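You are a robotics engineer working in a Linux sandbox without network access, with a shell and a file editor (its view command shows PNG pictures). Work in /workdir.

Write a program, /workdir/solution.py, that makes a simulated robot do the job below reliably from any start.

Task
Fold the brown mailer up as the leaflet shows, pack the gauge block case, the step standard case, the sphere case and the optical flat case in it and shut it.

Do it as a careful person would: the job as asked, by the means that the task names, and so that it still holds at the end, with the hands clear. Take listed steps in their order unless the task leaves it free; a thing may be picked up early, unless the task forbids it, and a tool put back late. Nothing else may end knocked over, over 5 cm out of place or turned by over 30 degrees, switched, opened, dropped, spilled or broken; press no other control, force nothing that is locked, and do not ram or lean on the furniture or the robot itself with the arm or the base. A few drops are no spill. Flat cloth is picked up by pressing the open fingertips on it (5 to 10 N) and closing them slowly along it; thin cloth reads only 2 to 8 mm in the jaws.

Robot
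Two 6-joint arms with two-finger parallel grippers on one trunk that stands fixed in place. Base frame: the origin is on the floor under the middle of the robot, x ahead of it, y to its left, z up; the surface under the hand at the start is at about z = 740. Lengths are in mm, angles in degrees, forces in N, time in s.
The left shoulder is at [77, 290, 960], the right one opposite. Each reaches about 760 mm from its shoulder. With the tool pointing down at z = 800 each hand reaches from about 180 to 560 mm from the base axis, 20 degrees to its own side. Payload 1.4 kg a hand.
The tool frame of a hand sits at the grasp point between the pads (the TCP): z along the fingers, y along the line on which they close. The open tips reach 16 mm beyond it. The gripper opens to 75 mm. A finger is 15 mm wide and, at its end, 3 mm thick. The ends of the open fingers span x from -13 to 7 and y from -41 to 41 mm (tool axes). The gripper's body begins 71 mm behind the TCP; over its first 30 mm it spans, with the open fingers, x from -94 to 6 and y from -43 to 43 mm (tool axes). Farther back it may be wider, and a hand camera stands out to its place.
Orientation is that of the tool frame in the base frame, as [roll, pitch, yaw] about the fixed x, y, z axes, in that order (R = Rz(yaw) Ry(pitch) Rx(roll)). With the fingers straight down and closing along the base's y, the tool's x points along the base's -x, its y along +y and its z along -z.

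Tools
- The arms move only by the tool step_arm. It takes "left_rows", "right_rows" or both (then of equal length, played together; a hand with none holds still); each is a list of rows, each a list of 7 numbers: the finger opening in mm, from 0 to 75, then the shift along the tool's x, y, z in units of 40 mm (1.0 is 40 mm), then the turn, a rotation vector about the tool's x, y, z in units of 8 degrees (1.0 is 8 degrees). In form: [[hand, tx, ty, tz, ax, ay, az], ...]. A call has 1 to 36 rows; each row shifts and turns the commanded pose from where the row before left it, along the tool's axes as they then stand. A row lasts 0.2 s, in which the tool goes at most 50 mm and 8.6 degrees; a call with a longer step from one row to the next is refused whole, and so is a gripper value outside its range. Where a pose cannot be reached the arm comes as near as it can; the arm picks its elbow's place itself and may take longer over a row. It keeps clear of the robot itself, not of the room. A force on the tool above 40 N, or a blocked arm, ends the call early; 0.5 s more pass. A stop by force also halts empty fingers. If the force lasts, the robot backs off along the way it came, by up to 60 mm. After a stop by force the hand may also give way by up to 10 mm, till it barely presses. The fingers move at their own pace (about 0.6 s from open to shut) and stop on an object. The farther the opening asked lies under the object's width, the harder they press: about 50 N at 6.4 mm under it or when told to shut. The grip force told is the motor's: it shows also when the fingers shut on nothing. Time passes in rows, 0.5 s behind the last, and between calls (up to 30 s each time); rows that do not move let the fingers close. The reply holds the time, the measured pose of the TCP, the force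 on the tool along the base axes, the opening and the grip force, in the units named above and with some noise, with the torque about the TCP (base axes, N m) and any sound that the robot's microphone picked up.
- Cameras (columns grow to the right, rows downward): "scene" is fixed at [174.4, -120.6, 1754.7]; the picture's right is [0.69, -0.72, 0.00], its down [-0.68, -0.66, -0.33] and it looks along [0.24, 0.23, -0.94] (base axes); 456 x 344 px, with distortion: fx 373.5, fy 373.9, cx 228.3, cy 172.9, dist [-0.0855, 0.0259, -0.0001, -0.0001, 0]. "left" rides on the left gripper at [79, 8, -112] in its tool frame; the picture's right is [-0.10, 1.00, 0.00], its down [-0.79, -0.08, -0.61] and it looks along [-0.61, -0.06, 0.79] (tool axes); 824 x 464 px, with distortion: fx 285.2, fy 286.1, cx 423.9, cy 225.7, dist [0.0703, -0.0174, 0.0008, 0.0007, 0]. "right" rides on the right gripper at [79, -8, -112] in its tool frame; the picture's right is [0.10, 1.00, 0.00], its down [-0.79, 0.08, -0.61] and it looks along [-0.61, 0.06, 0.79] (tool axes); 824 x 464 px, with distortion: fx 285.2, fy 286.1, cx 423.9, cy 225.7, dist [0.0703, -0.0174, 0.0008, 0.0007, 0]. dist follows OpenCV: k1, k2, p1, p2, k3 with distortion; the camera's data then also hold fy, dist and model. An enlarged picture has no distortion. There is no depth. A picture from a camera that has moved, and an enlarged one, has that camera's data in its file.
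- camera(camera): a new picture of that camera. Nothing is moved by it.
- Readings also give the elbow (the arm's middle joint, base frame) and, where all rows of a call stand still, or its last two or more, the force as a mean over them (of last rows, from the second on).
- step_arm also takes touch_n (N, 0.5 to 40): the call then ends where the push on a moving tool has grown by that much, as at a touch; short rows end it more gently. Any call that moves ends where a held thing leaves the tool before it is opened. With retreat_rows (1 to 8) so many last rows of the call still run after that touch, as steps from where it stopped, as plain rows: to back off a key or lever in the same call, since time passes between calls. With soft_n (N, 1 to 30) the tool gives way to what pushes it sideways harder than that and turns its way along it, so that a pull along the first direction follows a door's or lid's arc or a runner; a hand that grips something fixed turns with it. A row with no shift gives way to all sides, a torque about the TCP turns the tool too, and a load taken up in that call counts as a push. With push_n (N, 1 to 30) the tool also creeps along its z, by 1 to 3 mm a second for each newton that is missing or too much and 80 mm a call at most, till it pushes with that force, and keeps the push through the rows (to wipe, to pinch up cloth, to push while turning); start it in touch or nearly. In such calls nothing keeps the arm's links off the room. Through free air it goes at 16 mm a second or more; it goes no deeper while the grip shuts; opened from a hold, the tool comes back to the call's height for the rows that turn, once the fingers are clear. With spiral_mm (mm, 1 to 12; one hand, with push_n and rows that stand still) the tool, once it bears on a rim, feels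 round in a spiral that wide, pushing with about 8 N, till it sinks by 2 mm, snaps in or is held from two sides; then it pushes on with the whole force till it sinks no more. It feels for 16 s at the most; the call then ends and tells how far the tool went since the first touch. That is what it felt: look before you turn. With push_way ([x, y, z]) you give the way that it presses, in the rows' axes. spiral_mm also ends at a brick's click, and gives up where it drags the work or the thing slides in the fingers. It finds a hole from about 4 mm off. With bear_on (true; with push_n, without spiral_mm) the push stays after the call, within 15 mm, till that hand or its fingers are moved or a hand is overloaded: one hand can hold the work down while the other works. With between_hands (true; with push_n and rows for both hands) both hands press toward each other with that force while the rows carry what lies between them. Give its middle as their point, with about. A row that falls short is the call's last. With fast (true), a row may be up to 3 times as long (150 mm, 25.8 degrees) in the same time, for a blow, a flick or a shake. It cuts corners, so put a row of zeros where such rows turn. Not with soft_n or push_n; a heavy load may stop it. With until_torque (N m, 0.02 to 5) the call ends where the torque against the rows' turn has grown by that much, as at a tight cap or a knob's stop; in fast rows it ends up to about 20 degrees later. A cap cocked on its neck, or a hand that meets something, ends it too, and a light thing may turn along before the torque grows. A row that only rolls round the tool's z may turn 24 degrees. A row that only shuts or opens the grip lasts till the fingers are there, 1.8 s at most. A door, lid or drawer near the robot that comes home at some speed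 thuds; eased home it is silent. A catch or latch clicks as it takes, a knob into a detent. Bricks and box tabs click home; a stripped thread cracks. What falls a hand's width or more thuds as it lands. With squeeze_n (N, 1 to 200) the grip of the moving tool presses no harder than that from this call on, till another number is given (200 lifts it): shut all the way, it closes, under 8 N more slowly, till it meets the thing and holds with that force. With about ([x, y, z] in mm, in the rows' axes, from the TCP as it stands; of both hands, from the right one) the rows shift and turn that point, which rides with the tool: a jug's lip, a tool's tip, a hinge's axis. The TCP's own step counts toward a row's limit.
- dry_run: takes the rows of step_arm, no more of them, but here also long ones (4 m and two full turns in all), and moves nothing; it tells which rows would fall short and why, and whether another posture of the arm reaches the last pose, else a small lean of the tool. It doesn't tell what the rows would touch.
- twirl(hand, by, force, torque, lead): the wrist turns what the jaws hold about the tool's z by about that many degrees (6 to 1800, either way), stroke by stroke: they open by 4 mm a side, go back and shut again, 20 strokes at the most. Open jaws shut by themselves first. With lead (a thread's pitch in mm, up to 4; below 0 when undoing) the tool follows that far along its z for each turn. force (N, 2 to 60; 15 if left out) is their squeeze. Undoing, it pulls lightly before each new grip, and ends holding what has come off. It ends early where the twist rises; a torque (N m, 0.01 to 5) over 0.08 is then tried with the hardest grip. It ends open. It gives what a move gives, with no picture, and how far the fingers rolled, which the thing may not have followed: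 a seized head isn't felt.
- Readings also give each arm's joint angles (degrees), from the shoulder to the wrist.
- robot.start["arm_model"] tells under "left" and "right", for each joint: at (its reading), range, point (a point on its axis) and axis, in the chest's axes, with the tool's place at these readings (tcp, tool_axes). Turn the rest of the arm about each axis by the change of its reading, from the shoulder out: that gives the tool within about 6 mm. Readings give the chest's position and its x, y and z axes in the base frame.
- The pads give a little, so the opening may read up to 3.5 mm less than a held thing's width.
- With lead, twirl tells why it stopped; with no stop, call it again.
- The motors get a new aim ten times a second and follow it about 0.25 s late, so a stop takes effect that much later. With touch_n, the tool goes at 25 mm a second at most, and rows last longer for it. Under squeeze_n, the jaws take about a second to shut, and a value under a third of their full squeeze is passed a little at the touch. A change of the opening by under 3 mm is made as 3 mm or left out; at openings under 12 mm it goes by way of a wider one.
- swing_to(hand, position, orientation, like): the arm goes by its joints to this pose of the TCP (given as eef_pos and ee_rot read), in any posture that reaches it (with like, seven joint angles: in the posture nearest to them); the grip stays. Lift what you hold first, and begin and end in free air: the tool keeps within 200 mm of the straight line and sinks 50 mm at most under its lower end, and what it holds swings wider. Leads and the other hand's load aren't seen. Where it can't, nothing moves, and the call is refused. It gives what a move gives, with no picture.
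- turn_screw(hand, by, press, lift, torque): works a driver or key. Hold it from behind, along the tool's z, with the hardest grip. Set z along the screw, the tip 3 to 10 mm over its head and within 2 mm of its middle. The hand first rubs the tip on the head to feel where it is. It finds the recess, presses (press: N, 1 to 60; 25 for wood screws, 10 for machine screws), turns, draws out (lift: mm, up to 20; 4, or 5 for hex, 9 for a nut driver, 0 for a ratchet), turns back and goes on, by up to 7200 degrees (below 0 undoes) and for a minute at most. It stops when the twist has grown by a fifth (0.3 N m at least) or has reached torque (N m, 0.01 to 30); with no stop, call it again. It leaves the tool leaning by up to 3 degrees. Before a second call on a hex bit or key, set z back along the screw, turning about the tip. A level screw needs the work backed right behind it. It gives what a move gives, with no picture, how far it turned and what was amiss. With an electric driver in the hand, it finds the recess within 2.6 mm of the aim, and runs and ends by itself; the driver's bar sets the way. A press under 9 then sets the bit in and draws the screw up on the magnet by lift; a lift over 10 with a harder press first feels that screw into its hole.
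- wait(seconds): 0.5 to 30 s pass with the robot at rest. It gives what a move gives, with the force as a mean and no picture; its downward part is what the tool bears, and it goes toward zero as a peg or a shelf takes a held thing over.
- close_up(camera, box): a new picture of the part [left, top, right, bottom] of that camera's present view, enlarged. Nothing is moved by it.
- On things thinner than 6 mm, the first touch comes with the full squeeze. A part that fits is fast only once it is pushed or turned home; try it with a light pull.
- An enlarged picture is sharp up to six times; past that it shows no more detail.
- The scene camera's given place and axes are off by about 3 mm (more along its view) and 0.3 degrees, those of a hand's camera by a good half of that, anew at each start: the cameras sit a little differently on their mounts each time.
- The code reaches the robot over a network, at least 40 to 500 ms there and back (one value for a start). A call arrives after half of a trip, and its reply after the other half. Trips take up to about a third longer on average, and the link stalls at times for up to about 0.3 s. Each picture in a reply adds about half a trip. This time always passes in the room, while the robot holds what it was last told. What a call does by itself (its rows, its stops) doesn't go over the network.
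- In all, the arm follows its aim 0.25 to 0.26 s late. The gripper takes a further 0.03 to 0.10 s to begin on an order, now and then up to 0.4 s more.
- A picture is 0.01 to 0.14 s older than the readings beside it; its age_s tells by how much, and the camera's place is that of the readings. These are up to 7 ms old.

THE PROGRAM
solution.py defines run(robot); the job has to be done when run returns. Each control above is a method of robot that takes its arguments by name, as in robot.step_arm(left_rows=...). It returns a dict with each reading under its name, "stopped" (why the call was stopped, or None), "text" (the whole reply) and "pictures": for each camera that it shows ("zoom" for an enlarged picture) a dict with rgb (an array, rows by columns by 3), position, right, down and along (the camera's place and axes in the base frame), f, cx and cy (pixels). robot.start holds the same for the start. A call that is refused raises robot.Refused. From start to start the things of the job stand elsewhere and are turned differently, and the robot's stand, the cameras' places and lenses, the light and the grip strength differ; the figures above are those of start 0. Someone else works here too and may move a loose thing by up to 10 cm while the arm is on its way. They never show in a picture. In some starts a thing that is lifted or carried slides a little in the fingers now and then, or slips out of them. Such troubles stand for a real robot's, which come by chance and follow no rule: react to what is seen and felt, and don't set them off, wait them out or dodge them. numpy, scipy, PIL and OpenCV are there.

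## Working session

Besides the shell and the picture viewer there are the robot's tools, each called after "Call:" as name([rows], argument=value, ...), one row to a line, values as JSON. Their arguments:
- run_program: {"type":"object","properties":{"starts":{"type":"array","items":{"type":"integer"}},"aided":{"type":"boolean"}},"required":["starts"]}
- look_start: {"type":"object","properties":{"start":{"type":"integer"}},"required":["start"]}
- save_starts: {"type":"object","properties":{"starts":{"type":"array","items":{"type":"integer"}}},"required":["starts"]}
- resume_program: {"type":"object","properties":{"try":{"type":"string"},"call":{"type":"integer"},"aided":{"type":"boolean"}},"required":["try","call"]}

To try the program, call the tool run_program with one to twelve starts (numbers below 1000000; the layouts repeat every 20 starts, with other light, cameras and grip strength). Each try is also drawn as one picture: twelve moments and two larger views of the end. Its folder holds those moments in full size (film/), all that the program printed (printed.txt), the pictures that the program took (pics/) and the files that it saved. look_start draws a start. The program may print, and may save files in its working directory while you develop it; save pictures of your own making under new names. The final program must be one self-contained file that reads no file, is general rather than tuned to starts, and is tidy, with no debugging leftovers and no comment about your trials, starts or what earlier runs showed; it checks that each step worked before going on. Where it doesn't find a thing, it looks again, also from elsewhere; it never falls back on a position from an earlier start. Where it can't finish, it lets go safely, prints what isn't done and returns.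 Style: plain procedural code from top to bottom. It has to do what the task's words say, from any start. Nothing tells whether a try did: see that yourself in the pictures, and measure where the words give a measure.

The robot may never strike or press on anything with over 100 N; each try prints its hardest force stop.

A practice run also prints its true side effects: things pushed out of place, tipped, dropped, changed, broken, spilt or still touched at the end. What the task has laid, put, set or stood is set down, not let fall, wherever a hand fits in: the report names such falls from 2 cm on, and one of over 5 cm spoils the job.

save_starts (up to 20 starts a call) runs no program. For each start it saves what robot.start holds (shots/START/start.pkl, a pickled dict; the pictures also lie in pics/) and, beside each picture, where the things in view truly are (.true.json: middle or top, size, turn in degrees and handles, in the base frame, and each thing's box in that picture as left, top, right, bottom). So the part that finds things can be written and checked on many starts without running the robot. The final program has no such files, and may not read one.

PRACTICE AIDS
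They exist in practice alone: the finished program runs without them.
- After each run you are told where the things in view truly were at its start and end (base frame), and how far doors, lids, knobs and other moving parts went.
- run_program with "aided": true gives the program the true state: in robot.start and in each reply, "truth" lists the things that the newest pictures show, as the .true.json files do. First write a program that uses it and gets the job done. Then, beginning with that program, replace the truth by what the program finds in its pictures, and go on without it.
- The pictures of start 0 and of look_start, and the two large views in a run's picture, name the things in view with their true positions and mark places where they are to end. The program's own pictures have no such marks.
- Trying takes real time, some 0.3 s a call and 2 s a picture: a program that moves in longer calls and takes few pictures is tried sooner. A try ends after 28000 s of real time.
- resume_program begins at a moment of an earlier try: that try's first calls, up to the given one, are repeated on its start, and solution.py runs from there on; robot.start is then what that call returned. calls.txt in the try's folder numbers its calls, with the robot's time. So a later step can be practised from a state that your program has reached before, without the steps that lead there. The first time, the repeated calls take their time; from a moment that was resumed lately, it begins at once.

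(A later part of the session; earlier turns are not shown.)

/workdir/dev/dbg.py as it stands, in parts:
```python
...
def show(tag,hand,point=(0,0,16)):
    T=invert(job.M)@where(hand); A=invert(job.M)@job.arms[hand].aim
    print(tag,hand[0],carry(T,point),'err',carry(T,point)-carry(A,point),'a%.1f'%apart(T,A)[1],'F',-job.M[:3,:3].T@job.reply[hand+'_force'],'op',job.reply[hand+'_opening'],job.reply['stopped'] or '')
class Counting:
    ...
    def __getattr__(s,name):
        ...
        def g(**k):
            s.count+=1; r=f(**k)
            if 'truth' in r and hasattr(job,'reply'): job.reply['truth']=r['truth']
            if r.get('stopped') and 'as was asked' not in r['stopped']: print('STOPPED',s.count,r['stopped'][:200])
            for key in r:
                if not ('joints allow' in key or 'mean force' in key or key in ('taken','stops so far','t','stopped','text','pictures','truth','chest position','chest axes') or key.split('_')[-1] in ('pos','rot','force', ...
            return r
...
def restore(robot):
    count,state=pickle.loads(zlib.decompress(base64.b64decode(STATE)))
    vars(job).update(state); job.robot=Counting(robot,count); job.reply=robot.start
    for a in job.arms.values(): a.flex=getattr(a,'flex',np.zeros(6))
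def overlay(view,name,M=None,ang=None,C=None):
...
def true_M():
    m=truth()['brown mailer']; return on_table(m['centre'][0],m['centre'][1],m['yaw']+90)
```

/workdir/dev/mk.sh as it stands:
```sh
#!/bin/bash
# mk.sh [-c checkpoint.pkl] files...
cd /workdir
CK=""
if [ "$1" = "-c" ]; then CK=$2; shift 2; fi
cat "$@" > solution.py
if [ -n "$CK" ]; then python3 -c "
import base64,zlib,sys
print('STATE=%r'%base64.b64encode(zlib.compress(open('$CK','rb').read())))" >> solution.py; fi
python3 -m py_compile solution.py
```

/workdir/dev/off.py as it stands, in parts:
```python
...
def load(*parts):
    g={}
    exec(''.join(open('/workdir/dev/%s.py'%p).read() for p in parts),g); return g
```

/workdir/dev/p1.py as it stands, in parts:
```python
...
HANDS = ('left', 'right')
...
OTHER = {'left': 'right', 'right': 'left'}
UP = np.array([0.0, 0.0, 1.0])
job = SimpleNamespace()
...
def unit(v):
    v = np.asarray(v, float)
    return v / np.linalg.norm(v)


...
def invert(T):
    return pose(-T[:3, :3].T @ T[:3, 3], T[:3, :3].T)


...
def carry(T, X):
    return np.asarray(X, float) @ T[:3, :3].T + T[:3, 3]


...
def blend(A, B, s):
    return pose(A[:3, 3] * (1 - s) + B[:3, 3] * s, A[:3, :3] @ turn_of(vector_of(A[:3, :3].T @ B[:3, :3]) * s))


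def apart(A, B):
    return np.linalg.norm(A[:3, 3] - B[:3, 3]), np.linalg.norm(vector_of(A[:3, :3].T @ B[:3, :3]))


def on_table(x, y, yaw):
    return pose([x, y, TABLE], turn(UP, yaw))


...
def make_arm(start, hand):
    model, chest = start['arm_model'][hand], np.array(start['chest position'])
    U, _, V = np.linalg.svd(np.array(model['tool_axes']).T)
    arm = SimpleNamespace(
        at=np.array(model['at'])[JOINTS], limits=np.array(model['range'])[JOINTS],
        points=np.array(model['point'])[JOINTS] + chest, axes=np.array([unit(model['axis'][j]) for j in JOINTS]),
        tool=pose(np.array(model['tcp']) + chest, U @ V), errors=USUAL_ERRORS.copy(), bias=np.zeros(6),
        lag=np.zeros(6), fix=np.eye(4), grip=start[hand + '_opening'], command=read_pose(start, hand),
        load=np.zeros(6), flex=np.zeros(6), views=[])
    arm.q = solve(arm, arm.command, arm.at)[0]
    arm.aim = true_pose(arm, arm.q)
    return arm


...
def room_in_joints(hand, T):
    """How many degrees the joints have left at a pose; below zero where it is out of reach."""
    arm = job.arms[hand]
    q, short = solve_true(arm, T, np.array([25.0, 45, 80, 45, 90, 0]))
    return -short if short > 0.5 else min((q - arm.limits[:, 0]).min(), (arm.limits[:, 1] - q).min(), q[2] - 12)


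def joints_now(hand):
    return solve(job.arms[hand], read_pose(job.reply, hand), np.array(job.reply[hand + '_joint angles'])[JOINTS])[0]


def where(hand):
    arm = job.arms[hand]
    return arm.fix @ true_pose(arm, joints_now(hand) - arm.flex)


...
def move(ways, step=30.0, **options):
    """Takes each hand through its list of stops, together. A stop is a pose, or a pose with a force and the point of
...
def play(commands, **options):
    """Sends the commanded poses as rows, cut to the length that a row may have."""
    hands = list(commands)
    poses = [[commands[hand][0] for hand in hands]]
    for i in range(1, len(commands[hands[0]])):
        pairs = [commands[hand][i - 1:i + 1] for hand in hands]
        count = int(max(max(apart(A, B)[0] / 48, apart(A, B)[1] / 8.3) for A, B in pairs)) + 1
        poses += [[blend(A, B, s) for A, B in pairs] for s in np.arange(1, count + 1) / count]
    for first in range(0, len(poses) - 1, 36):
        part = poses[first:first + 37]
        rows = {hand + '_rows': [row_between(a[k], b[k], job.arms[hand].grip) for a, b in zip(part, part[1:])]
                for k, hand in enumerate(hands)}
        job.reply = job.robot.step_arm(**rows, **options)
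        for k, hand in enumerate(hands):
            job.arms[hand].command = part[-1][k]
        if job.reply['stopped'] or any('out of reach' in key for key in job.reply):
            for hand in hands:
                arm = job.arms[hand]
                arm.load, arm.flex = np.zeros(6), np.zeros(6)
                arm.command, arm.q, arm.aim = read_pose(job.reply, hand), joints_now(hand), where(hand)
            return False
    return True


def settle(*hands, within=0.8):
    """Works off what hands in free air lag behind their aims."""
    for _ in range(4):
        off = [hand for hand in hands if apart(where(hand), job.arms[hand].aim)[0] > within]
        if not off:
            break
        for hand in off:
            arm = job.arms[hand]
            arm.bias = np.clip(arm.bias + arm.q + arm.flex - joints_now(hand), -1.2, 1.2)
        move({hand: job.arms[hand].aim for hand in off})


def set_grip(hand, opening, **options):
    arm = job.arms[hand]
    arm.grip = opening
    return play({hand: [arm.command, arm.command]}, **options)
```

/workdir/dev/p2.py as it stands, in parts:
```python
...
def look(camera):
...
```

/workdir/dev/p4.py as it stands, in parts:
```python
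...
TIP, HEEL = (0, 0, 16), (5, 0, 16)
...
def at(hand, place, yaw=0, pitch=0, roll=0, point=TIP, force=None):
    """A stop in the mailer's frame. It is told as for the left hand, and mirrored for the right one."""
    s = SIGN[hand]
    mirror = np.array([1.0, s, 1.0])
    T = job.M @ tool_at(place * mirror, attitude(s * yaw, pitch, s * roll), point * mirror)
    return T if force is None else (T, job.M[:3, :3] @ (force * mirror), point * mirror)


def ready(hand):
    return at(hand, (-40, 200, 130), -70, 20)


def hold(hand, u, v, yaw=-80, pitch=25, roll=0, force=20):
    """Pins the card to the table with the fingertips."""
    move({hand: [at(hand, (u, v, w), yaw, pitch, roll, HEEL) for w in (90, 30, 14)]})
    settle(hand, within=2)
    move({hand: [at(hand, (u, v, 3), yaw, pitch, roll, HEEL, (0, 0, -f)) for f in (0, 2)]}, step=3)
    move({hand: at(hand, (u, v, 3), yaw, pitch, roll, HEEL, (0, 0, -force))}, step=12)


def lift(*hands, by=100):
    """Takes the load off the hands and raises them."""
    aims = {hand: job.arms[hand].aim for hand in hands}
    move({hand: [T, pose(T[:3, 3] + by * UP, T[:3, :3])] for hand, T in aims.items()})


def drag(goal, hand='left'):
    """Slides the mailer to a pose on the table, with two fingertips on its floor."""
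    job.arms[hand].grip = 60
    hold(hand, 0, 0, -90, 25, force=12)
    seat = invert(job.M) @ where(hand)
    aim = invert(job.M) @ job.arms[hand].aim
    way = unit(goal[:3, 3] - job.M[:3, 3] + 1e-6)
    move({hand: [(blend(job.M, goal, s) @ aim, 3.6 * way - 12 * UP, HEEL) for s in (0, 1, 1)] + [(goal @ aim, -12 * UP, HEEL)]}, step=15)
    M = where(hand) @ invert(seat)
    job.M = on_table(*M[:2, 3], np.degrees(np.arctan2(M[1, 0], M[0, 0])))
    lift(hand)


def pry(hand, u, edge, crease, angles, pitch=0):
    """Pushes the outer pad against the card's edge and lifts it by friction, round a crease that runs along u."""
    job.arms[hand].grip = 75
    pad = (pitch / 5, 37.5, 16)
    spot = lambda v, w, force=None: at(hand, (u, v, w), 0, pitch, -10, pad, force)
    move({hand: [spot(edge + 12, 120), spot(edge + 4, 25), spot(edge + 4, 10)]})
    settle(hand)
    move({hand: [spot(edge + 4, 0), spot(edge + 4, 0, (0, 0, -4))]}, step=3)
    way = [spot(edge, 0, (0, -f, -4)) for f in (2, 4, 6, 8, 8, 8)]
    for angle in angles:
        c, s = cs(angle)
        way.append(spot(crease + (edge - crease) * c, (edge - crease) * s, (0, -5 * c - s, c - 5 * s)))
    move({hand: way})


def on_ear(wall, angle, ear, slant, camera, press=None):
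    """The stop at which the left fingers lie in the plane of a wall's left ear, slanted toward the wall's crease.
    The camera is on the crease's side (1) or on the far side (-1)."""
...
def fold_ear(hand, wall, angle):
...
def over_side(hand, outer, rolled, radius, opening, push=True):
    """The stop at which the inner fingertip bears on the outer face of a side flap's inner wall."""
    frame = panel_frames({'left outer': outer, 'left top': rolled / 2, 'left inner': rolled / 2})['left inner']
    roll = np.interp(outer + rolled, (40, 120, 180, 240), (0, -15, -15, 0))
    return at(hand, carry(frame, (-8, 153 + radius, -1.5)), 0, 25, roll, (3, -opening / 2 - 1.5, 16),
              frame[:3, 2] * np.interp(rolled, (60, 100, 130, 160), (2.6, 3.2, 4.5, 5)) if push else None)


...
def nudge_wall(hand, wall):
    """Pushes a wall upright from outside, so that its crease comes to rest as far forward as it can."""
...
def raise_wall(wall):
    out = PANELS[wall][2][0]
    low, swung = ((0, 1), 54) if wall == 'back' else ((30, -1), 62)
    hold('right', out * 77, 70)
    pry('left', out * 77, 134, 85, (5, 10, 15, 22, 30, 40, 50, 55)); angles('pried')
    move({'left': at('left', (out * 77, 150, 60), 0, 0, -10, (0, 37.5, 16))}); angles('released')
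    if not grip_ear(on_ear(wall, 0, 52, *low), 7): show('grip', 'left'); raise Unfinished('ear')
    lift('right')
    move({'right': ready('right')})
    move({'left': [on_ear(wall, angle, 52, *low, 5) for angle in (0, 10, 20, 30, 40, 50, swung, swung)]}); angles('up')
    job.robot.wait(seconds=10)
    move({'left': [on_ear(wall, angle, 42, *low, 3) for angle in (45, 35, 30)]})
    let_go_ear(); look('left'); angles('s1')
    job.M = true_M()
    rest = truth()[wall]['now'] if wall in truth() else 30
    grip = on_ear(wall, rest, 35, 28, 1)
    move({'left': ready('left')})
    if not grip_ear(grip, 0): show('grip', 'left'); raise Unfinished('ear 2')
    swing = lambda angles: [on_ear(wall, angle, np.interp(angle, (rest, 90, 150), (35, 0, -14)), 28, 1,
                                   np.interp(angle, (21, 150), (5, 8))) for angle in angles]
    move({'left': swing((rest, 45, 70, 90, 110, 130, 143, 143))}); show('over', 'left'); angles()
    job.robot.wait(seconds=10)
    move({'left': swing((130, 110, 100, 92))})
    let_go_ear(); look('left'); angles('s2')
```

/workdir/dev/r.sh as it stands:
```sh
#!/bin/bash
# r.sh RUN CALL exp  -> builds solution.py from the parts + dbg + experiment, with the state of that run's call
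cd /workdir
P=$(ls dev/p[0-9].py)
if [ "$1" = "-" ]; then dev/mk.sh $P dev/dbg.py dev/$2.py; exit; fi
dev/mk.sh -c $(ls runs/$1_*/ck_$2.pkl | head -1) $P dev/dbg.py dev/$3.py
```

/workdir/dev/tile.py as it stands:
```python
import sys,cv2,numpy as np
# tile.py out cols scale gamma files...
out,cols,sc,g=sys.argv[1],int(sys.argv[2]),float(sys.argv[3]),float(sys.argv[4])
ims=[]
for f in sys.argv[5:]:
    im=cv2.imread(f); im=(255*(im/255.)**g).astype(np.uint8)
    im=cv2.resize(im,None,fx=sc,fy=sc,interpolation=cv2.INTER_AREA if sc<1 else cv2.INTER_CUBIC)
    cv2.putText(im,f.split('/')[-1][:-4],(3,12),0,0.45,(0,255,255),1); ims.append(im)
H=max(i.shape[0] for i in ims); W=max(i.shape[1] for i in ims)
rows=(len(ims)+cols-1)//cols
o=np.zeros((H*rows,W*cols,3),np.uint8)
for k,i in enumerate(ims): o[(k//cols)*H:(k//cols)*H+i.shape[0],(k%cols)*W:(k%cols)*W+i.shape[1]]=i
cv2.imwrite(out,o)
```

```bash
cd /workdir; python3 - <<'E'
s=open('dev/p1.py').read()
s=s.replace("""        if job.reply['stopped'] or any('out of reach' in key for key in job.reply):
            for hand in hands:
                arm = job.arms[hand]
                arm.load, arm.flex = np.zeros(6), np.zeros(6)
""","""        if job.reply['stopped'] or any('out of reach' in key for key in job.reply):
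            for hand in HANDS if job.reply['stopped'] else hands:
                arm = job.arms[hand]
                arm.load, arm.flex, arm.adrift = np.zeros(6), np.zeros(6), True
""")
s=s.replace("flex=np.zeros(6), views=[])","flex=np.zeros(6), views=[], adrift=False)")
s=s.replace('''def joints_now(hand):''','''def ease(hand, T):
    """How well a pose suits the arm: the room in its joints, or less where the hand comes near the trunk."""
    return min(room_in_joints(hand, T), (carry(T, [(98, 0, -121), (-44, 0, -230)])[:, 0].min() - 140) / 3)


def joints_now(hand):''')
s+='''

def resync(hand):
    """After a stop the commanded pose is known only roughly: commands it anew, in free air."""
    arm = job.arms[hand]
    if arm.adrift:
        try:
            angles = Rotation.from_matrix(arm.command[:3, :3]).as_euler('xyz', degrees=True)
            job.reply = job.robot.swing_to(hand=hand, position=arm.command[:3, 3].tolist(), orientation=angles.tolist(),
                                           like=job.reply[hand + '_joint angles'])
            arm.adrift, arm.bias = False, np.zeros(6)
        except job.robot.Refused:
            pass
'''
open('dev/p1.py','w').write(s)
s=open('dev/p4.py').read()
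i,j=s.index("def drag"),s.index("def pry")
s=s[:i]+'''def stand_by(*hands):
    move({hand: ready(hand) for hand in hands}, step=40)
    for hand in hands:
        resync(hand)


def hold_floor(hand, force):
    job.arms[hand].grip = 0
    hold(hand, -12, 35, 0, 22, -15, force)


def drag(goal):
    """Slides the mailer toward a pose on the table, with two fingertips on one of its side flaps."""
    seats = [(hand, v, yaw) for hand in HANDS for v, yaw in ((180, -90), (178, -60), (172, -30))]
    shift = goal @ invert(job.M)
    hand, v, yaw = max(seats, key=lambda s: min(ease(s[0], D @ at(s[0], (0, s[1], 3), s[2], 22)) for D in (np.eye(4), shift)))
    job.arms[hand].grip = 70
    hold(hand, 0, v, yaw, 22, force=10)
    aim = job.arms[hand].aim
    pull = 3 * unit((shift @ aim - aim)[:3, 3] + 1e-6)
    seat = invert(job.M) @ aim
    move({hand: [(blend(job.M, goal, s) @ seat, pull * (s < 1) - 10 * UP, HEEL) for s in (0, 0.3, 0.6, 0.9, 1, 1)]}, step=15)
    job.M = goal
    lift(hand)


'''+s[j:]
s=s.replace("""    move({hand: way})


def on_ear""","""    move({hand: way})
    job.robot.wait(seconds=5)


def on_ear""")
s=s.replace("*low), 7)","*low), 3)")
s=s.replace("    move({'right': ready('right')})\n","    stand_by('right')\n").replace("    move({'left': ready('left')})\n","    stand_by('left')\n")
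open('dev/p4.py','w').write(s)
s=open('dev/dbg.py').read()
s=s.replace("a.flex=getattr(a,'flex',np.zeros(6))","a.flex=getattr(a,'flex',np.zeros(6)); a.adrift=getattr(a,'adrift',False)")
s=s.replace("            for key in r:\n","            for key in r if not r.get('stopped') else ():\n")
open('dev/dbg.py','w').write(s)
E
cat > dev/e19.py <<'E'
def shift(x,y):
    for _ in range(3):
        job.M=true_M(); goal=on_table(x,y,0)
        far,turned=apart(job.M,goal)
        if far<10 and turned<3: break
        drag(blend(job.M,goal,1.1)); stand_by(*HANDS); look('scene'); angles('dragged')
def run(robot):
    restore(robot)
    look('scene'); job.M=true_M(); stand_by(*HANDS)
    shift(428,-35)
    raise_wall('front')
    stand_by(*HANDS)
    shift(390,0)
    for hand in HANDS:
        job.M=true_M()
        hold_floor(OTHER[hand],14)
        for wall in ('front','back'):
            fold_ear(hand,wall,82); look(hand); angles(wall)
        if hand=='right':
            for wall in ('back','front'): nudge_wall(hand,wall)
        lift(OTHER[hand]); stand_by(*HANDS); look('scene'); angles('ears')
E
dev/r.sh 035 101 e19
```

```text
(no output)
```

Call:
resume_program(try="035_start0", call=101, aided=true)

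```text
start 0: the program crashed; ended at 288 s after 47 calls; force stops 0; side effects: cal box front is still touched; picture: runs/036_start0/film.png
truly, at the start (base frame, mm): brown mailer middle [403.0, 18.0, 741.0], turned -92.0 degrees; gauge block case middle [297.0, 298.0, 750.0], turned -86.0 degrees; brown mailer inside top [407.0, 18.0, 743.0], turned -92.0 degrees; step standard case middle [411.0, 315.0, 749.0], turned 153.0 degrees; sphere case middle [566.0, -237.0, 752.0], turned 96.0 degrees; optical flat case middle [372.0, -298.0, 749.0], turned -82.0 degrees; brown mailer right front ear middle [317.0, -87.0, 741.0], turned to -0.0 degrees (shut 90.0, open 0.0); brown mailer right wall top middle [397.0, -132.0, 741.0], turned to 0.0 degrees (shut 90.0, open 0.0); brown mailer right inner wall middle [395.0, -163.0, 741.0], turned to 0.0 degrees (shut 90.0, open 0.0); brown mailer right outer wall middle [398.0, -99.0, 741.0], turned to -0.0 degrees (shut 90.0, open 0.0); brown mailer left front ear middle [326.0, 130.0, 741.0], turned to -0.0 degrees (shut 90.0, open 0.0); brown mailer front wall middle [321.0, 22.0, 741.0], turned to 0.0 degrees (shut 90.0, open 0.0); brown mailer left outer wall middle [408.0, 136.0, 741.0], turned to -0.0 degrees (shut 90.0, open 0.0); brown mailer left wall top middle [410.0, 168.0, 741.0], turned to 0.0 degrees (shut 90.0, open 0.0); brown mailer left inner wall middle [411.0, 200.0, 741.0], turned to 0.0 degrees (shut 90.0, open 0.0); brown mailer right back ear middle [480.0, -94.0, 741.0], turned to 0.0 degrees (shut 90.0, open 0.0)
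truly, at the end (base frame, mm): brown mailer middle [423.0, -35.0, 742.0], turned -92.0 degrees; brown mailer inside top [427.0, -35.0, 743.0], turned -92.0 degrees; step standard case middle [411.0, 315.0, 749.0], turned 153.0 degrees; sphere case middle [566.0, -237.0, 752.0], turned 96.0 degrees; optical flat case middle [372.0, -298.0, 749.0], turned -82.0 degrees; brown mailer right front ear middle [338.0, -141.0, 742.0], turned to 1.0 degrees (shut 90.0, open 0.0); brown mailer left front ear middle [345.0, 76.0, 742.0], turned to -0.0 degrees (shut 90.0, open 0.0); brown mailer front wall middle [341.0, -33.0, 741.0], turned to 0.0 degrees (shut 90.0, open 0.0); brown mailer right outer wall middle [420.0, -153.0, 742.0], turned to 0.0 degrees (shut 90.0, open 0.0); brown mailer left outer wall middle [427.0, 82.0, 742.0], turned to 0.1 degrees (shut 90.0, open 0.0); brown mailer left wall top middle [428.0, 115.0, 742.0], turned to -0.2 degrees (shut 90.0, open 0.0); brown mailer right wall top middle [419.0, -185.0, 742.0], turned to 0.2 degrees (shut 90.0, open 0.0); brown mailer left inner wall middle [429.0, 146.0, 742.0], turned to 0.2 degrees (shut 90.0, open 0.0); brown mailer right inner wall middle [418.0, -217.0, 742.0], turned to 0.1 degrees (shut 90.0, open 0.0); brown mailer right back ear middle [482.0, -146.0, 768.0], turned to -1.1 degrees (shut 90.0, open 0.0); brown mailer left back ear middle [487.0, 71.0, 768.0], turned to 2.7 degrees (shut 90.0, open 0.0)
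truly, parts that move: brown mailer right front ear turns from 90 (shut) to 0 (open) degrees: -0 at the start, -0 to 1.1 on the way, 1 at the end; brown mailer right wall top turns from 90 (shut) to 0 (open) degrees: 0 at the start, 0 to 0.2 on the way, 0.2 at the end; brown mailer right inner wall turns from 90 (shut) to 0 (open) degrees: 0 at the start, 0 to 0.1 on the way, 0.1 at the end; brown mailer right outer wall turns from 90 (shut) to 0 (open) degrees: -0 at the start, -0 to 0.5 on the way, 0 at the end; brown mailer left front ear turns from 90 (shut) to 0 (open) degrees: -0 at the start, -0.1 to 1.8 on the way, -0 at the end; brown mailer front wall turns from 90 (shut) to 0 (open) degrees: 0 at the start, 0 to 0.2 on the way, 0 at the end; brown mailer left outer wall turns from 90 (shut) to 0 (open) degrees: -0 at the start, -0 to 2 on the way, 0.1 at the end; brown mailer left wall top turns from 90 (shut) to 0 (open) degrees: 0 at the start, -0.3 to 0.1 on the way, -0.2 at the end
  #112 dragged [395.0, -27.0, 742.0] -98.0  Lbaear=3 Rbaear=-1
  #120 dragged [418.0, -34.0, 742.0] -92.0  Lfrear=1 Rbaear=-1
  #129 dragged [423.0, -35.0, 742.0] -92.0  Lfrear=1 Rbaear=-1
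  #140 pried [423.0, -35.0, 742.0] -92.0  Lbaear=3 Rbaear=-1 Rfrear=1
  #141 released [423.0, -35.0, 742.0] -92.0  Rbaear=-1 Rfrear=1
grip l [-71.8  97.9  28.8] err [ 7.2 -2.5  6.6] a1.3 F [ 0.1 -1.  -0.4] op 0.0 
Traceback (most recent call last):
  File "solution.py", line 817, in run
    raise_wall('front')
    ~~~~~~~~~~^^^^^^^^^
  File "solution.py", line 738, in raise_wall
    if not grip_ear(on_ear(wall, 0, 52, *low), 3): show('grip', 'left'); raise Unfinished('ear')
                                                                         ^^^^^^^^^^^^^^^^^^^^^^^
<run_path>.Unfinished: ear
```

```bash
cd /workdir; python3 - <<'E'
import pickle,numpy as np,sys
for c in (112,120,129,140,141):
    n,st=pickle.load(open('/workdir/runs/036_start0/ck_%d.pkl'%c,'rb')); print(c,st['arms']['left'].bias.round(2),st['arms']['right'].bias.round(2),st['arms']['left'].adrift)
E
tail -22 runs/036_start0/calls.txt; python3 dev/tile.py /tmp/t.png 3 0.8 0.8 $(ls runs/036_start0/film/* | tail -3); cat runs/035_start0/ck_101.pkl | wc -c
```

```text
112 [-0.35 -0.25 -0.15 -0.04  0.13 -0.07] [0. 0. 0. 0. 0. 0.] False
120 [-0.36 -0.12  0.22 -0.26 -0.11 -0.41] [0. 0. 0. 0. 0. 0.] False
129 [ 0.14 -0.3   0.02  0.11 -0.12 -0.29] [0. 0. 0. 0. 0. 0.] False
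140 [-0.1  -0.59  0.16  0.07 -0.44 -0.25] [0. 0. 0. 0. 0. 0.] False
141 [-0.1  -0.59  0.16  0.07 -0.44 -0.25] [0. 0. 0. 0. 0. 0.] False
127 247.8 s step_arm
128 249.0 s step_arm
129 249.2 s camera
130 251.8 s step_arm
131 253.8 s step_arm
132 255.7 s step_arm
133 259.9 s step_arm
134 260.9 s step_arm
135 262.0 s step_arm
136 262.9 s step_arm
137 263.9 s step_arm
138 266.4 s step_arm
139 270.3 s step_arm
140 276.1 s wait
141 277.3 s step_arm
142 280.2 s step_arm
143 281.3 s step_arm
144 282.3 s step_arm
145 283.3 s step_arm
146 284.4 s step_arm
147 286.8 s step_arm
148 288.0 s step_arm
8473
```

View /tmp/t.png

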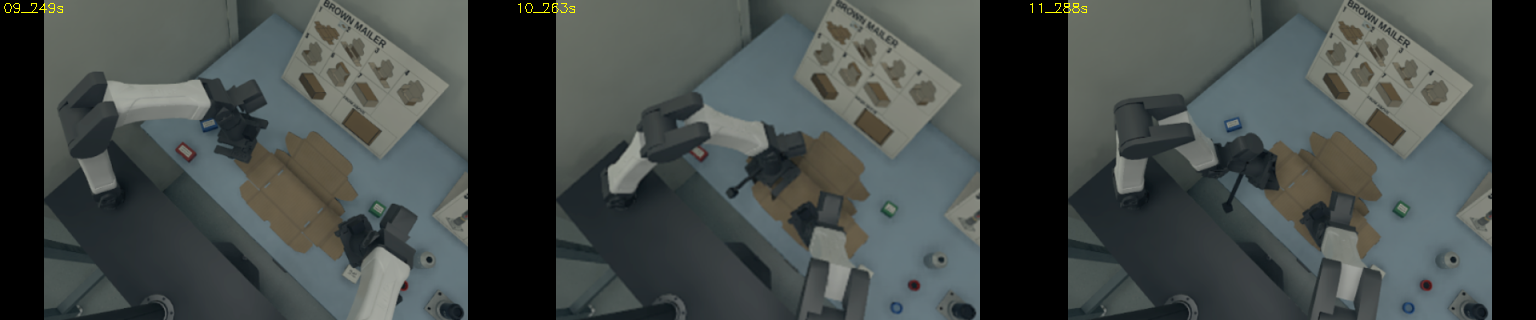

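```bash
cd /workdir; python3 - <<'E'
s=open('dev/p1.py').read()
i,j=s.index("def settle"),s.index("def set_grip")
s=s[:i]+'''def settle(*hands, within=1.0):
    """Works off what hands in free air lag behind their aims."""
    for _ in range(3):
        off = [hand for hand in hands if apart(where(hand), job.arms[hand].aim)[0] > within]
        if not off:
            break
        for hand in off:
            arm = job.arms[hand]
            miss = arm.q + arm.flex - joints_now(hand)
            arm.bias = np.clip(arm.bias + 0.8 * miss, -1.2, 1.2)
            arm.lag = np.where(np.abs(miss) > 0.08, np.sign(miss), arm.lag)
        move({hand: job.arms[hand].aim for hand in off})


'''+s[j:]
open('dev/p1.py','w').write(s)
s=open('dev/p4.py').read()
s=s.replace("[spot(edge + 12, 120), spot(edge + 4, 25), spot(edge + 4, 10)]","[spot(edge + 12, 120), spot(edge + 6, 25), spot(edge + 6, 10)]").replace("[spot(edge + 4, 0), spot(edge + 4, 0, (0, 0, -4))]}, step=3)","[spot(edge + 6, 0), spot(edge + 6, 0, (0, 0, -4))]}, step=3); show('landed', hand, pad)")
s=s.replace("    settle(hand)\n    move({hand: [spot","    settle(hand); show('settled', hand, pad)\n    move({hand: [spot")
open('dev/p4.py','w').write(s)
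s=open('dev/e19.py').read()
s=s.replace("for _ in range(3):","for k in range(5):").replace("if far<10 and turned<3: break","if far<12 and turned<4 or k==4: break").replace("1.1))","1.2))")
open('dev/e19.py','w').write(s)
E
dev/r.sh 036 129 e19
```

```text
(no output)
```

Call:
resume_program(try="036_start0", call=129, aided=true)

```text
start 0: the program ran to its end; ended at 506 s after 101 calls; force stops 0; side effects: none; picture: runs/037_start0/film.png
truly, at the start (base frame, mm): brown mailer middle [403.0, 18.0, 741.0], turned -92.0 degrees; gauge block case middle [297.0, 298.0, 750.0], turned -86.0 degrees; brown mailer inside top [407.0, 18.0, 743.0], turned -92.0 degrees; step standard case middle [411.0, 315.0, 749.0], turned 153.0 degrees; sphere case middle [566.0, -237.0, 752.0], turned 96.0 degrees; optical flat case middle [372.0, -298.0, 749.0], turned -82.0 degrees; brown mailer right front ear middle [317.0, -87.0, 741.0], turned to -0.0 degrees (shut 90.0, open 0.0); brown mailer right wall top middle [397.0, -132.0, 741.0], turned to 0.0 degrees (shut 90.0, open 0.0); brown mailer right inner wall middle [395.0, -163.0, 741.0], turned to 0.0 degrees (shut 90.0, open 0.0); brown mailer right outer wall middle [398.0, -99.0, 741.0], turned to -0.0 degrees (shut 90.0, open 0.0); brown mailer left front ear middle [326.0, 130.0, 741.0], turned to -0.0 degrees (shut 90.0, open 0.0); brown mailer front wall middle [321.0, 22.0, 741.0], turned to 0.0 degrees (shut 90.0, open 0.0); brown mailer left outer wall middle [408.0, 136.0, 741.0], turned to -0.0 degrees (shut 90.0, open 0.0); brown mailer left wall top middle [410.0, 168.0, 741.0], turned to 0.0 degrees (shut 90.0, open 0.0); brown mailer left inner wall middle [411.0,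 200.0, 741.0], turned to 0.0 degrees (shut 90.0, open 0.0); brown mailer right back ear middle [480.0, -94.0, 741.0], turned to 0.0 degrees (shut 90.0, open 0.0)
truly, at the end (base frame, mm): brown mailer middle [411.0, 10.0, 741.0], turned -75.0 degrees; gauge block case middle [297.0, 298.0, 750.0], turned -86.0 degrees; brown mailer inside top [414.0, 11.0, 743.0], turned -75.0 degrees; sphere case middle [566.0, -237.0, 752.0], turned 96.0 degrees; brown mailer left inner wall middle [362.0, 185.0, 742.0], turned to 0.2 degrees (shut 90.0, open 0.0); brown mailer left lid wing middle [474.0, 130.0, 845.0], turned to 0.8 degrees (shut 90.0, open 0.0); brown mailer left wall top middle [371.0, 155.0, 742.0], turned to -0.1 degrees (shut 90.0, open 0.0); brown mailer left front ear middle [351.0, 82.0, 775.0], turned to 90.0 degrees (shut 90.0, open 0.0); brown mailer left outer wall middle [379.0, 124.0, 742.0], turned to 0.3 degrees (shut 90.0, open 0.0); brown mailer left back ear middle [428.0, 104.0, 776.0], turned to 87.6 degrees (shut 90.0, open 0.0); brown mailer right front ear middle [396.0, -83.0, 775.0], turned to 87.7 degrees (shut 90.0, open 0.0); brown mailer right inner wall middle [459.0, -165.0, 742.0], turned to 0.1 degrees (shut 90.0, open 0.0); brown mailer right wall top middle [450.0, -134.0, 742.0], turned to -0.1 degrees (shut 90.0, open 0.0); brown mailer right outer wall middle [442.0, -103.0, 742.0], turned to 0.0 degrees (shut 90.0, open 0.0); brown mailer right back ear middle [474.0, -63.0, 776.0], turned to 84.6 degrees (shut 90.0, open 0.0); brown mailer right lid wing middle [516.0, -59.0, 849.0], turned to 32.3 degrees (shut 90.0, open 0.0)
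truly, parts that move: brown mailer right front ear turns from 90 (shut) to 0 (open) degrees: -0 at the start, -6.2 to 147.4 on the way, 87.7 at the end; brown mailer right wall top turns from 90 (shut) to 0 (open) degrees: 0 at the start, -0.3 to 0.2 on the way, -0.1 at the end; brown mailer right inner wall turns from 90 (shut) to 0 (open) degrees: 0 at the start, 0 to 0.4 on the way, 0.1 at the end; brown mailer right outer wall turns from 90 (shut) to 0 (open) degrees: -0 at the start, -0 to -0 on the way, 0 at the end; brown mailer left front ear turns from 90 (shut) to 0 (open) degrees: -0 at the start, -10 to 151.1 on the way, 90 at the end; brown mailer front wall turns from 90 (shut) to 0 (open) degrees: 0 at the start, -0.1 to 138 on the way, 74 at the end; brown mailer left outer wall turns from 90 (shut) to 0 (open) degrees: -0 at the start, -0 to 0.8 on the way, 0.3 at the end; brown mailer left wall top turns from 90 (shut) to 0 (open) degrees: 0 at the start, -0.3 to 0.1 on the way, -0.1 at the end
settled l [-76.5 140.6  10.1] err [0.5 0.6 0.1] a0.2 F [-0.8  1.  -0.8] op 75.0 
landed l [-77.4 140.7   1.7] err [-0.4  0.7  1.7] a0.2 F [-0.1 -0.1 -6. ] op 74.8 
  #140 pried [423.0, -35.0, 742.0] -92.0  Lbaear=3 Lfrear=55 Rfrear=1
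  #141 released [423.0, -35.0, 742.0] -92.0  Lfrear=29 Rbaear=-1 Rfrear=1
  #148 up [424.0, -39.0, 742.0] -93.0  back=74 front=61 Lbaear=3 Lfrear=52 Rfrear=1
  #154 s1 [423.0, -40.0, 741.0] -92.0  Lbaear=3 Lfrear=29 Rfrear=1
over l [-20.6 108.5  30.7] err [ 8.6 -0.9  3.8] a5.0 F [-0.5 -1.9 -8.6] op 2.2 
  #162  [431.0, -46.0, 741.0] -92.0  back=74 front=137 Lbaear=3 Lfrear=-10 Lout=1 Rfrear=-2
  #168 s2 [429.0, -44.0, 741.0] -92.0  Lbaear=3 Rfrear=-1
  #177 dragged [412.0, -5.0, 742.0] -98.0  Rbaear=-1 Rfrear=-1
  #185 dragged [394.0, -1.0, 742.0] -89.0  Rbaear=-1 Rfrear=-1
ear l [-37.6  57.4  19.9] err [-0.3  1.1  1.6] a0.5 F [-0.1 -1.6  0.3] op 0.0 
  #192  [394.0, -1.0, 741.0] -89.0  back=74 front=74 Lbaear=3 Lfrear=151 Rbaear=-1 Rfrear=-1
  #196 front [394.0, -1.0, 741.0] -89.0  back=74 front=74 Lfrear=90 Rbaear=-1 Rfrear=-1
ear l [39.7 59.1 21.9] err [2.4 2.9 3.7] a0.6 F [ 1.  -0.8 -0.8] op 0.0 
  #198  [394.0, -1.0, 741.0] -89.0  back=71 front=74 Lbaear=147 Lfrear=90 Lwin=1 Rbaear=-1 Rfrear=-1
  #202 back [394.0, -1.0, 741.0] -89.0  back=71 front=74 Lbaear=88 Lwin=1 Rbaear=-1 Rfrear=-1
  #205 ears [394.0, -1.0, 741.0] -89.0  Lbaear=88 Lfrear=90 Lwin=1 Rfrear=-1
ear r [-38.4 -56.6  20.6] err [-1.1 -0.3  2.3] a0.3 F [-0.2  0.7 -0.4] op 0.0 
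  #211  [394.0, -1.0, 741.0] -89.0  back=71 front=74 Lbaear=88 Lfrear=90 Rbaear=-1 Rfrear=147
  #215 front [394.0, -1.0, 741.0] -89.0  back=71 front=74 Lbaear=88 Lfrear=90 Rbaear=-1 Rfrear=88
ear r [ 40.9 -55.3  21.1] err [3.7 1.  2.8] a0.8 F [ 1.5  1.2 -0.4] op 0.0 
  #217  [397.0, 1.0, 741.0] -87.0  back=71 front=74 Lbaear=88 Lfrear=90 Rbaear=142 Rfrear=88
  #221 back [397.0, 1.0, 741.0] -87.0  back=71 front=74 Lbaear=88 Lfrear=90 Rbaear=85
nudge r [ 55.1 -69.8  46.9] err [-3.9 -1.8  5.4] a1.7 F [-1.8  1.5 -2. ] op 0.0 
  #223  [411.0, 13.0, 741.0] -75.0  back=75 front=74 Lbaear=88 Lfrear=90 Rbaear=88 Rfrear=88 Rwin=67
nudge r [-47.5 -65.2  50.7] err [11.5  2.8  9.2] a3.1 F [ 0.9 -1.7  0.3] op 0.0 
  #226  [411.0, 12.0, 741.0] -75.0  back=69 front=74 Lbaear=88 Lfrear=90 lid=1 Rbaear=85 Rfrear=88
  #230 ears [411.0, 10.0, 741.0] -75.0  Lbaear=88 Lfrear=90 Lwin=1 Rbaear=85 Rfrear=88
```

```bash
cd /workdir
cat > dev/e20.py <<'E'
def run(robot):
    restore(robot); hand='left'
    for st in ((90,100,38,55),(90,107,38,55),(90,114,38,55),(90,121,38,55),(90,130,38,55),(90,140,38,50),(90,150,38,42),(90,160,38,30)):
        job.arms[hand].grip=st[3]
        move({hand:over_side(hand,*st)},step=8); show(str(st),hand,(3,-st[3]/2-1.5,16))
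        if st[1] in (114,130,160):
            job.robot.close_up(camera='left',box=[300,0,560,260]); look('right')
        look('left'); angles()
E
dev/r.sh 033 255 e20
```

```text
(no output)
```

Call:
resume_program(try="033_start0", call=255, aided=true)

```text
start 0: the program ran to its end; ended at 600 s after 22 calls; force stops 0; side effects: cal box is still touched; cal box left inner is still touched; picture: runs/038_start0/film.png
truly, at the start (base frame, mm): brown mailer middle [403.0, 18.0, 741.0], turned -92.0 degrees; gauge block case middle [297.0, 298.0, 750.0], turned -86.0 degrees; brown mailer inside top [407.0, 18.0, 743.0], turned -92.0 degrees; step standard case middle [411.0, 315.0, 749.0], turned 153.0 degrees; sphere case middle [566.0, -237.0, 752.0], turned 96.0 degrees; optical flat case middle [372.0, -298.0, 749.0], turned -82.0 degrees; brown mailer right front ear middle [317.0, -87.0, 741.0], turned to -0.0 degrees (shut 90.0, open 0.0); brown mailer right wall top middle [397.0, -132.0, 741.0], turned to 0.0 degrees (shut 90.0, open 0.0); brown mailer right inner wall middle [395.0, -163.0, 741.0], turned to 0.0 degrees (shut 90.0, open 0.0); brown mailer right outer wall middle [398.0, -99.0, 741.0], turned to -0.0 degrees (shut 90.0, open 0.0); brown mailer left front ear middle [326.0, 130.0, 741.0], turned to -0.0 degrees (shut 90.0, open 0.0); brown mailer front wall middle [321.0, 22.0, 741.0], turned to 0.0 degrees (shut 90.0, open 0.0); brown mailer left outer wall middle [408.0, 136.0, 741.0], turned to -0.0 degrees (shut 90.0, open 0.0); brown mailer left wall top middle [410.0, 168.0, 741.0], turned to 0.0 degrees (shut 90.0, open 0.0); brown mailer left inner wall middle [411.0, 200.0, 741.0], turned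 to 0.0 degrees (shut 90.0, open 0.0); brown mailer right back ear middle [480.0, -94.0, 741.0], turned to 0.0 degrees (shut 90.0, open 0.0)
truly, at the end (base frame, mm): brown mailer middle [389.0, 2.0, 741.0], turned -95.0 degrees; gauge block case middle [297.0, 298.0, 750.0], turned -86.0 degrees; brown mailer inside top [393.0, 2.0, 743.0], turned -95.0 degrees; step standard case middle [411.0, 315.0, 749.0], turned 153.0 degrees; sphere case middle [566.0, -237.0, 752.0], turned 96.0 degrees; optical flat case middle [372.0, -298.0, 749.0], turned -82.0 degrees; brown mailer left wall top middle [396.0, 89.0, 803.0], turned to 23.2 degrees (shut 90.0, open 0.0); brown mailer left inner wall middle [395.0, 69.0, 785.0], turned to 115.0 degrees (shut 90.0, open 0.0); brown mailer left outer wall middle [397.0, 90.0, 771.0], turned to 89.5 degrees (shut 90.0, open 0.0); brown mailer left front ear middle [358.0, 90.0, 774.0], turned to 89.9 degrees (shut 90.0, open 0.0); brown mailer right front ear middle [345.0, -80.0, 774.0], turned to 89.9 degrees (shut 90.0, open 0.0); brown mailer left back ear middle [439.0, 84.0, 776.0], turned to 89.2 degrees (shut 90.0, open 0.0); brown mailer right back ear middle [425.0, -87.0, 776.0], turned to 87.2 degrees (shut 90.0, open 0.0); brown mailer right outer wall middle [380.0, -115.0, 742.0], turned to 0.0 degrees (shut 90.0, open 0.0); brown mailer front wall middle [328.0, 7.0, 769.0], turned to 75.2 degrees (shut 90.0, open 0.0); brown mailer back wall middle [454.0, -3.0, 768.0], turned to 67.7 degrees (shut 90.0, open 0.0)
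truly, parts that move: brown mailer right front ear turns from 90 (shut) to 0 (open) degrees: -0 at the start, -0 to 89.9 on the way, 89.9 at the end; brown mailer right wall top turns from 90 (shut) to 0 (open) degrees: 0 at the start, 0 to 0.2 on the way, 0.2 at the end; brown mailer right inner wall turns from 90 (shut) to 0 (open) degrees: 0 at the start, 0 to 0.1 on the way, 0.1 at the end; brown mailer right outer wall turns from 90 (shut) to 0 (open) degrees: -0 at the start, -0 to -0 on the way, 0 at the end; brown mailer left front ear turns from 90 (shut) to 0 (open) degrees: -0 at the start, -0 to 91.4 on the way, 89.9 at the end; brown mailer front wall turns from 90 (shut) to 0 (open) degrees: 0 at the start, 0 to 75.2 on the way, 75.2 at the end; brown mailer left outer wall turns from 90 (shut) to 0 (open) degrees: -0 at the start, -0.1 to 89.6 on the way, 89.5 at the end; brown mailer left wall top turns from 90 (shut) to 0 (open) degrees: 0 at the start, 0 to 25.3 on the way, 23.2 at the end
(90, 100, 38, 55) l [-4.4 49.3 64. ] err [3.6 4.2 3.7] a0.9 F [-0.7 -0.  -3.7] op 55.0 
  #257  [389.0, 2.0, 741.0] -95.0  back=68 front=75 Lbaear=87 Lfrear=91 Linn=79 Lout=83 Ltop=25 Rbaear=87 Rfrear=90
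(90, 107, 38, 55) l [-4.3 51.7 57.2] err [3.7 6.1 1.9] a0.9 F [-0.6  0.5 -2.2] op 55.0 
  #259  [389.0, 2.0, 741.0] -95.0  back=68 front=75 Lbaear=88 Lfrear=91 Linn=91 Lout=82 Ltop=23 Rbaear=87 Rfrear=90
(90, 114, 38, 55) l [-4.3 51.5 55.9] err [3.7 4.8 5.4] a0.7 F [ 2.8 -1.4 -4.9] op 55.0 
NOTE 261 1.83 times; it has an f, cx and cy of its own : 
  #263  [389.0, 2.0, 741.0] -95.0  back=68 front=75 Lbaear=88 Lfrear=91 Linn=93 Lout=83 Ltop=21 Rbaear=87 Rfrear=90
(90, 121, 38, 55) l [-3.4 51.4 54.4] err [4.6 3.2 8.5] a0.8 F [-0.4  0.9 -4.9] op 55.2 
  #265  [389.0, 2.0, 741.0] -95.0  back=68 front=75 Lbaear=91 Lfrear=91 Linn=97 Lout=85 Ltop=18 Rbaear=87 Rfrear=90
(90, 130, 38, 55) l [-2.9 51.8 53. ] err [ 5.1  0.7 12.7] a1.2 F [ 1.6  0.6 -5.2] op 55.2 
NOTE 267 1.83 times; it has an f, cx and cy of its own : 
  #269  [389.0, 2.0, 741.0] -95.0  back=68 front=75 Lbaear=91 Lfrear=91 Linn=101 Lout=86 Ltop=16 Rbaear=87 Rfrear=90
(90, 140, 38, 50) l [-2.7 53.4 50.9] err [ 5.3 -1.8 16.2] a1.6 F [ 1.6  3.3 -7. ] op 50.6 
  #271  [389.0, 2.0, 741.0] -95.0  back=68 front=75 Lbaear=88 Lfrear=91 Linn=106 Lout=86 Ltop=14 Rbaear=87 Rfrear=90
(90, 150, 38, 42) l [-2.6 54.2 49.2] err [ 5.4 -5.9 19.3] a2.8 F [ 3.   2.5 -6.9] op 42.9 
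  #273  [389.0, 2.0, 741.0] -95.0  back=68 front=75 Lbaear=88 Lfrear=91 Linn=108 Lout=86 Ltop=13 Rbaear=87 Rfrear=90
(90, 160, 38, 30) l [-1.9 63.3 42.2] err [ 6.1 -2.5 16.2] a1.8 F [ 1.2  3.8 -5.5] op 30.4 
NOTE 275 1.83 times; it has an f, cx and cy of its own : 
  #277  [389.0, 2.0, 741.0] -95.0  back=68 front=75 Lbaear=89 Lfrear=90 Linn=115 Lout=90 Ltop=23 Rbaear=87 Rfrear=90
```

```bash
cd /workdir; ls runs/038_start0/pics | grep png | tr '\n' ' '; python3 dev/tile.py /tmp/t.png 3 0.7 0.6 $(ls runs/038_start0/pics/*zoom*.png) $(ls runs/038_start0/pics/*right*.png)
```

```text
310_left.png 312_left.png 314_zoom.png 315_right.png 316_left.png 318_left.png 320_zoom.png 321_right.png 322_left.png 324_left.png 326_left.png 328_zoom.png 329_right.png 330_left.png 
```

View /tmp/t.png

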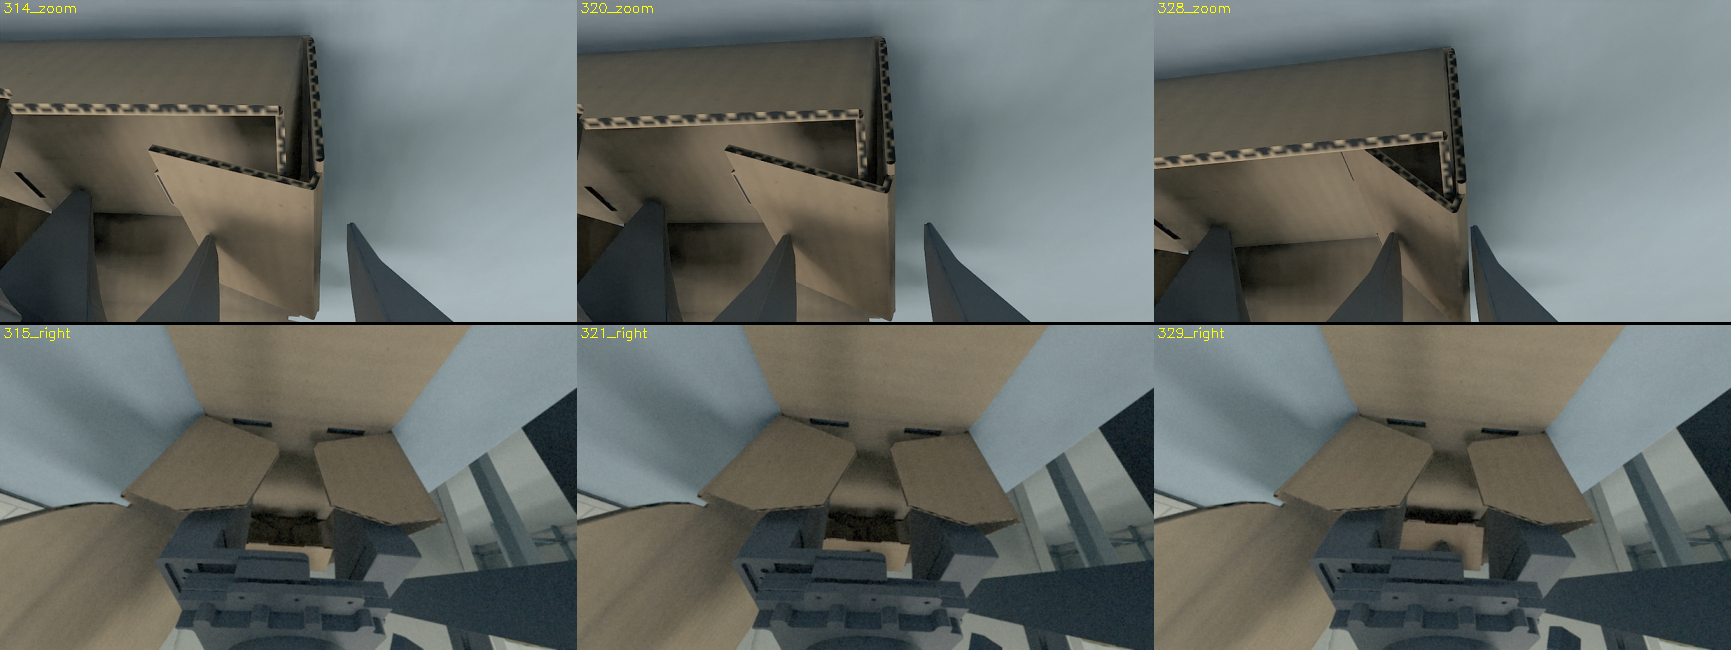

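```bash
cd /workdir; cat > dev/e20.py <<'E'
def run(robot):
    restore(robot); hand='left'
    for st in ((90,166,38,24),(90,172,38,18),(90,177,38,13)):
        job.arms[hand].grip=st[3]
        move({hand:[over_side(hand,*st)]*2},step=8); show(str(st),hand,(3,-st[3]/2-1.5,16))
        look('left'); angles()
    job.robot.close_up(camera='left',box=[300,0,560,260]); look('left')
    job.arms[hand].grip=0
    move({hand:[over_side(hand,90,180,38,9,False)]*5}); show('pinch',hand); angles('pinched')
    job.robot.close_up(camera='left',box=[300,0,560,260]); look('left')
    set_grip(hand,30); look(hand); angles('open')
    job.robot.close_up(camera='left',box=[300,0,560,260])
E
sed -i "s/'joints allow' in key or/'joints allow' in key or 'times; it has' in key or/" dev/dbg.py; dev/r.sh 038 277 e20
```

```text
(no output)
```

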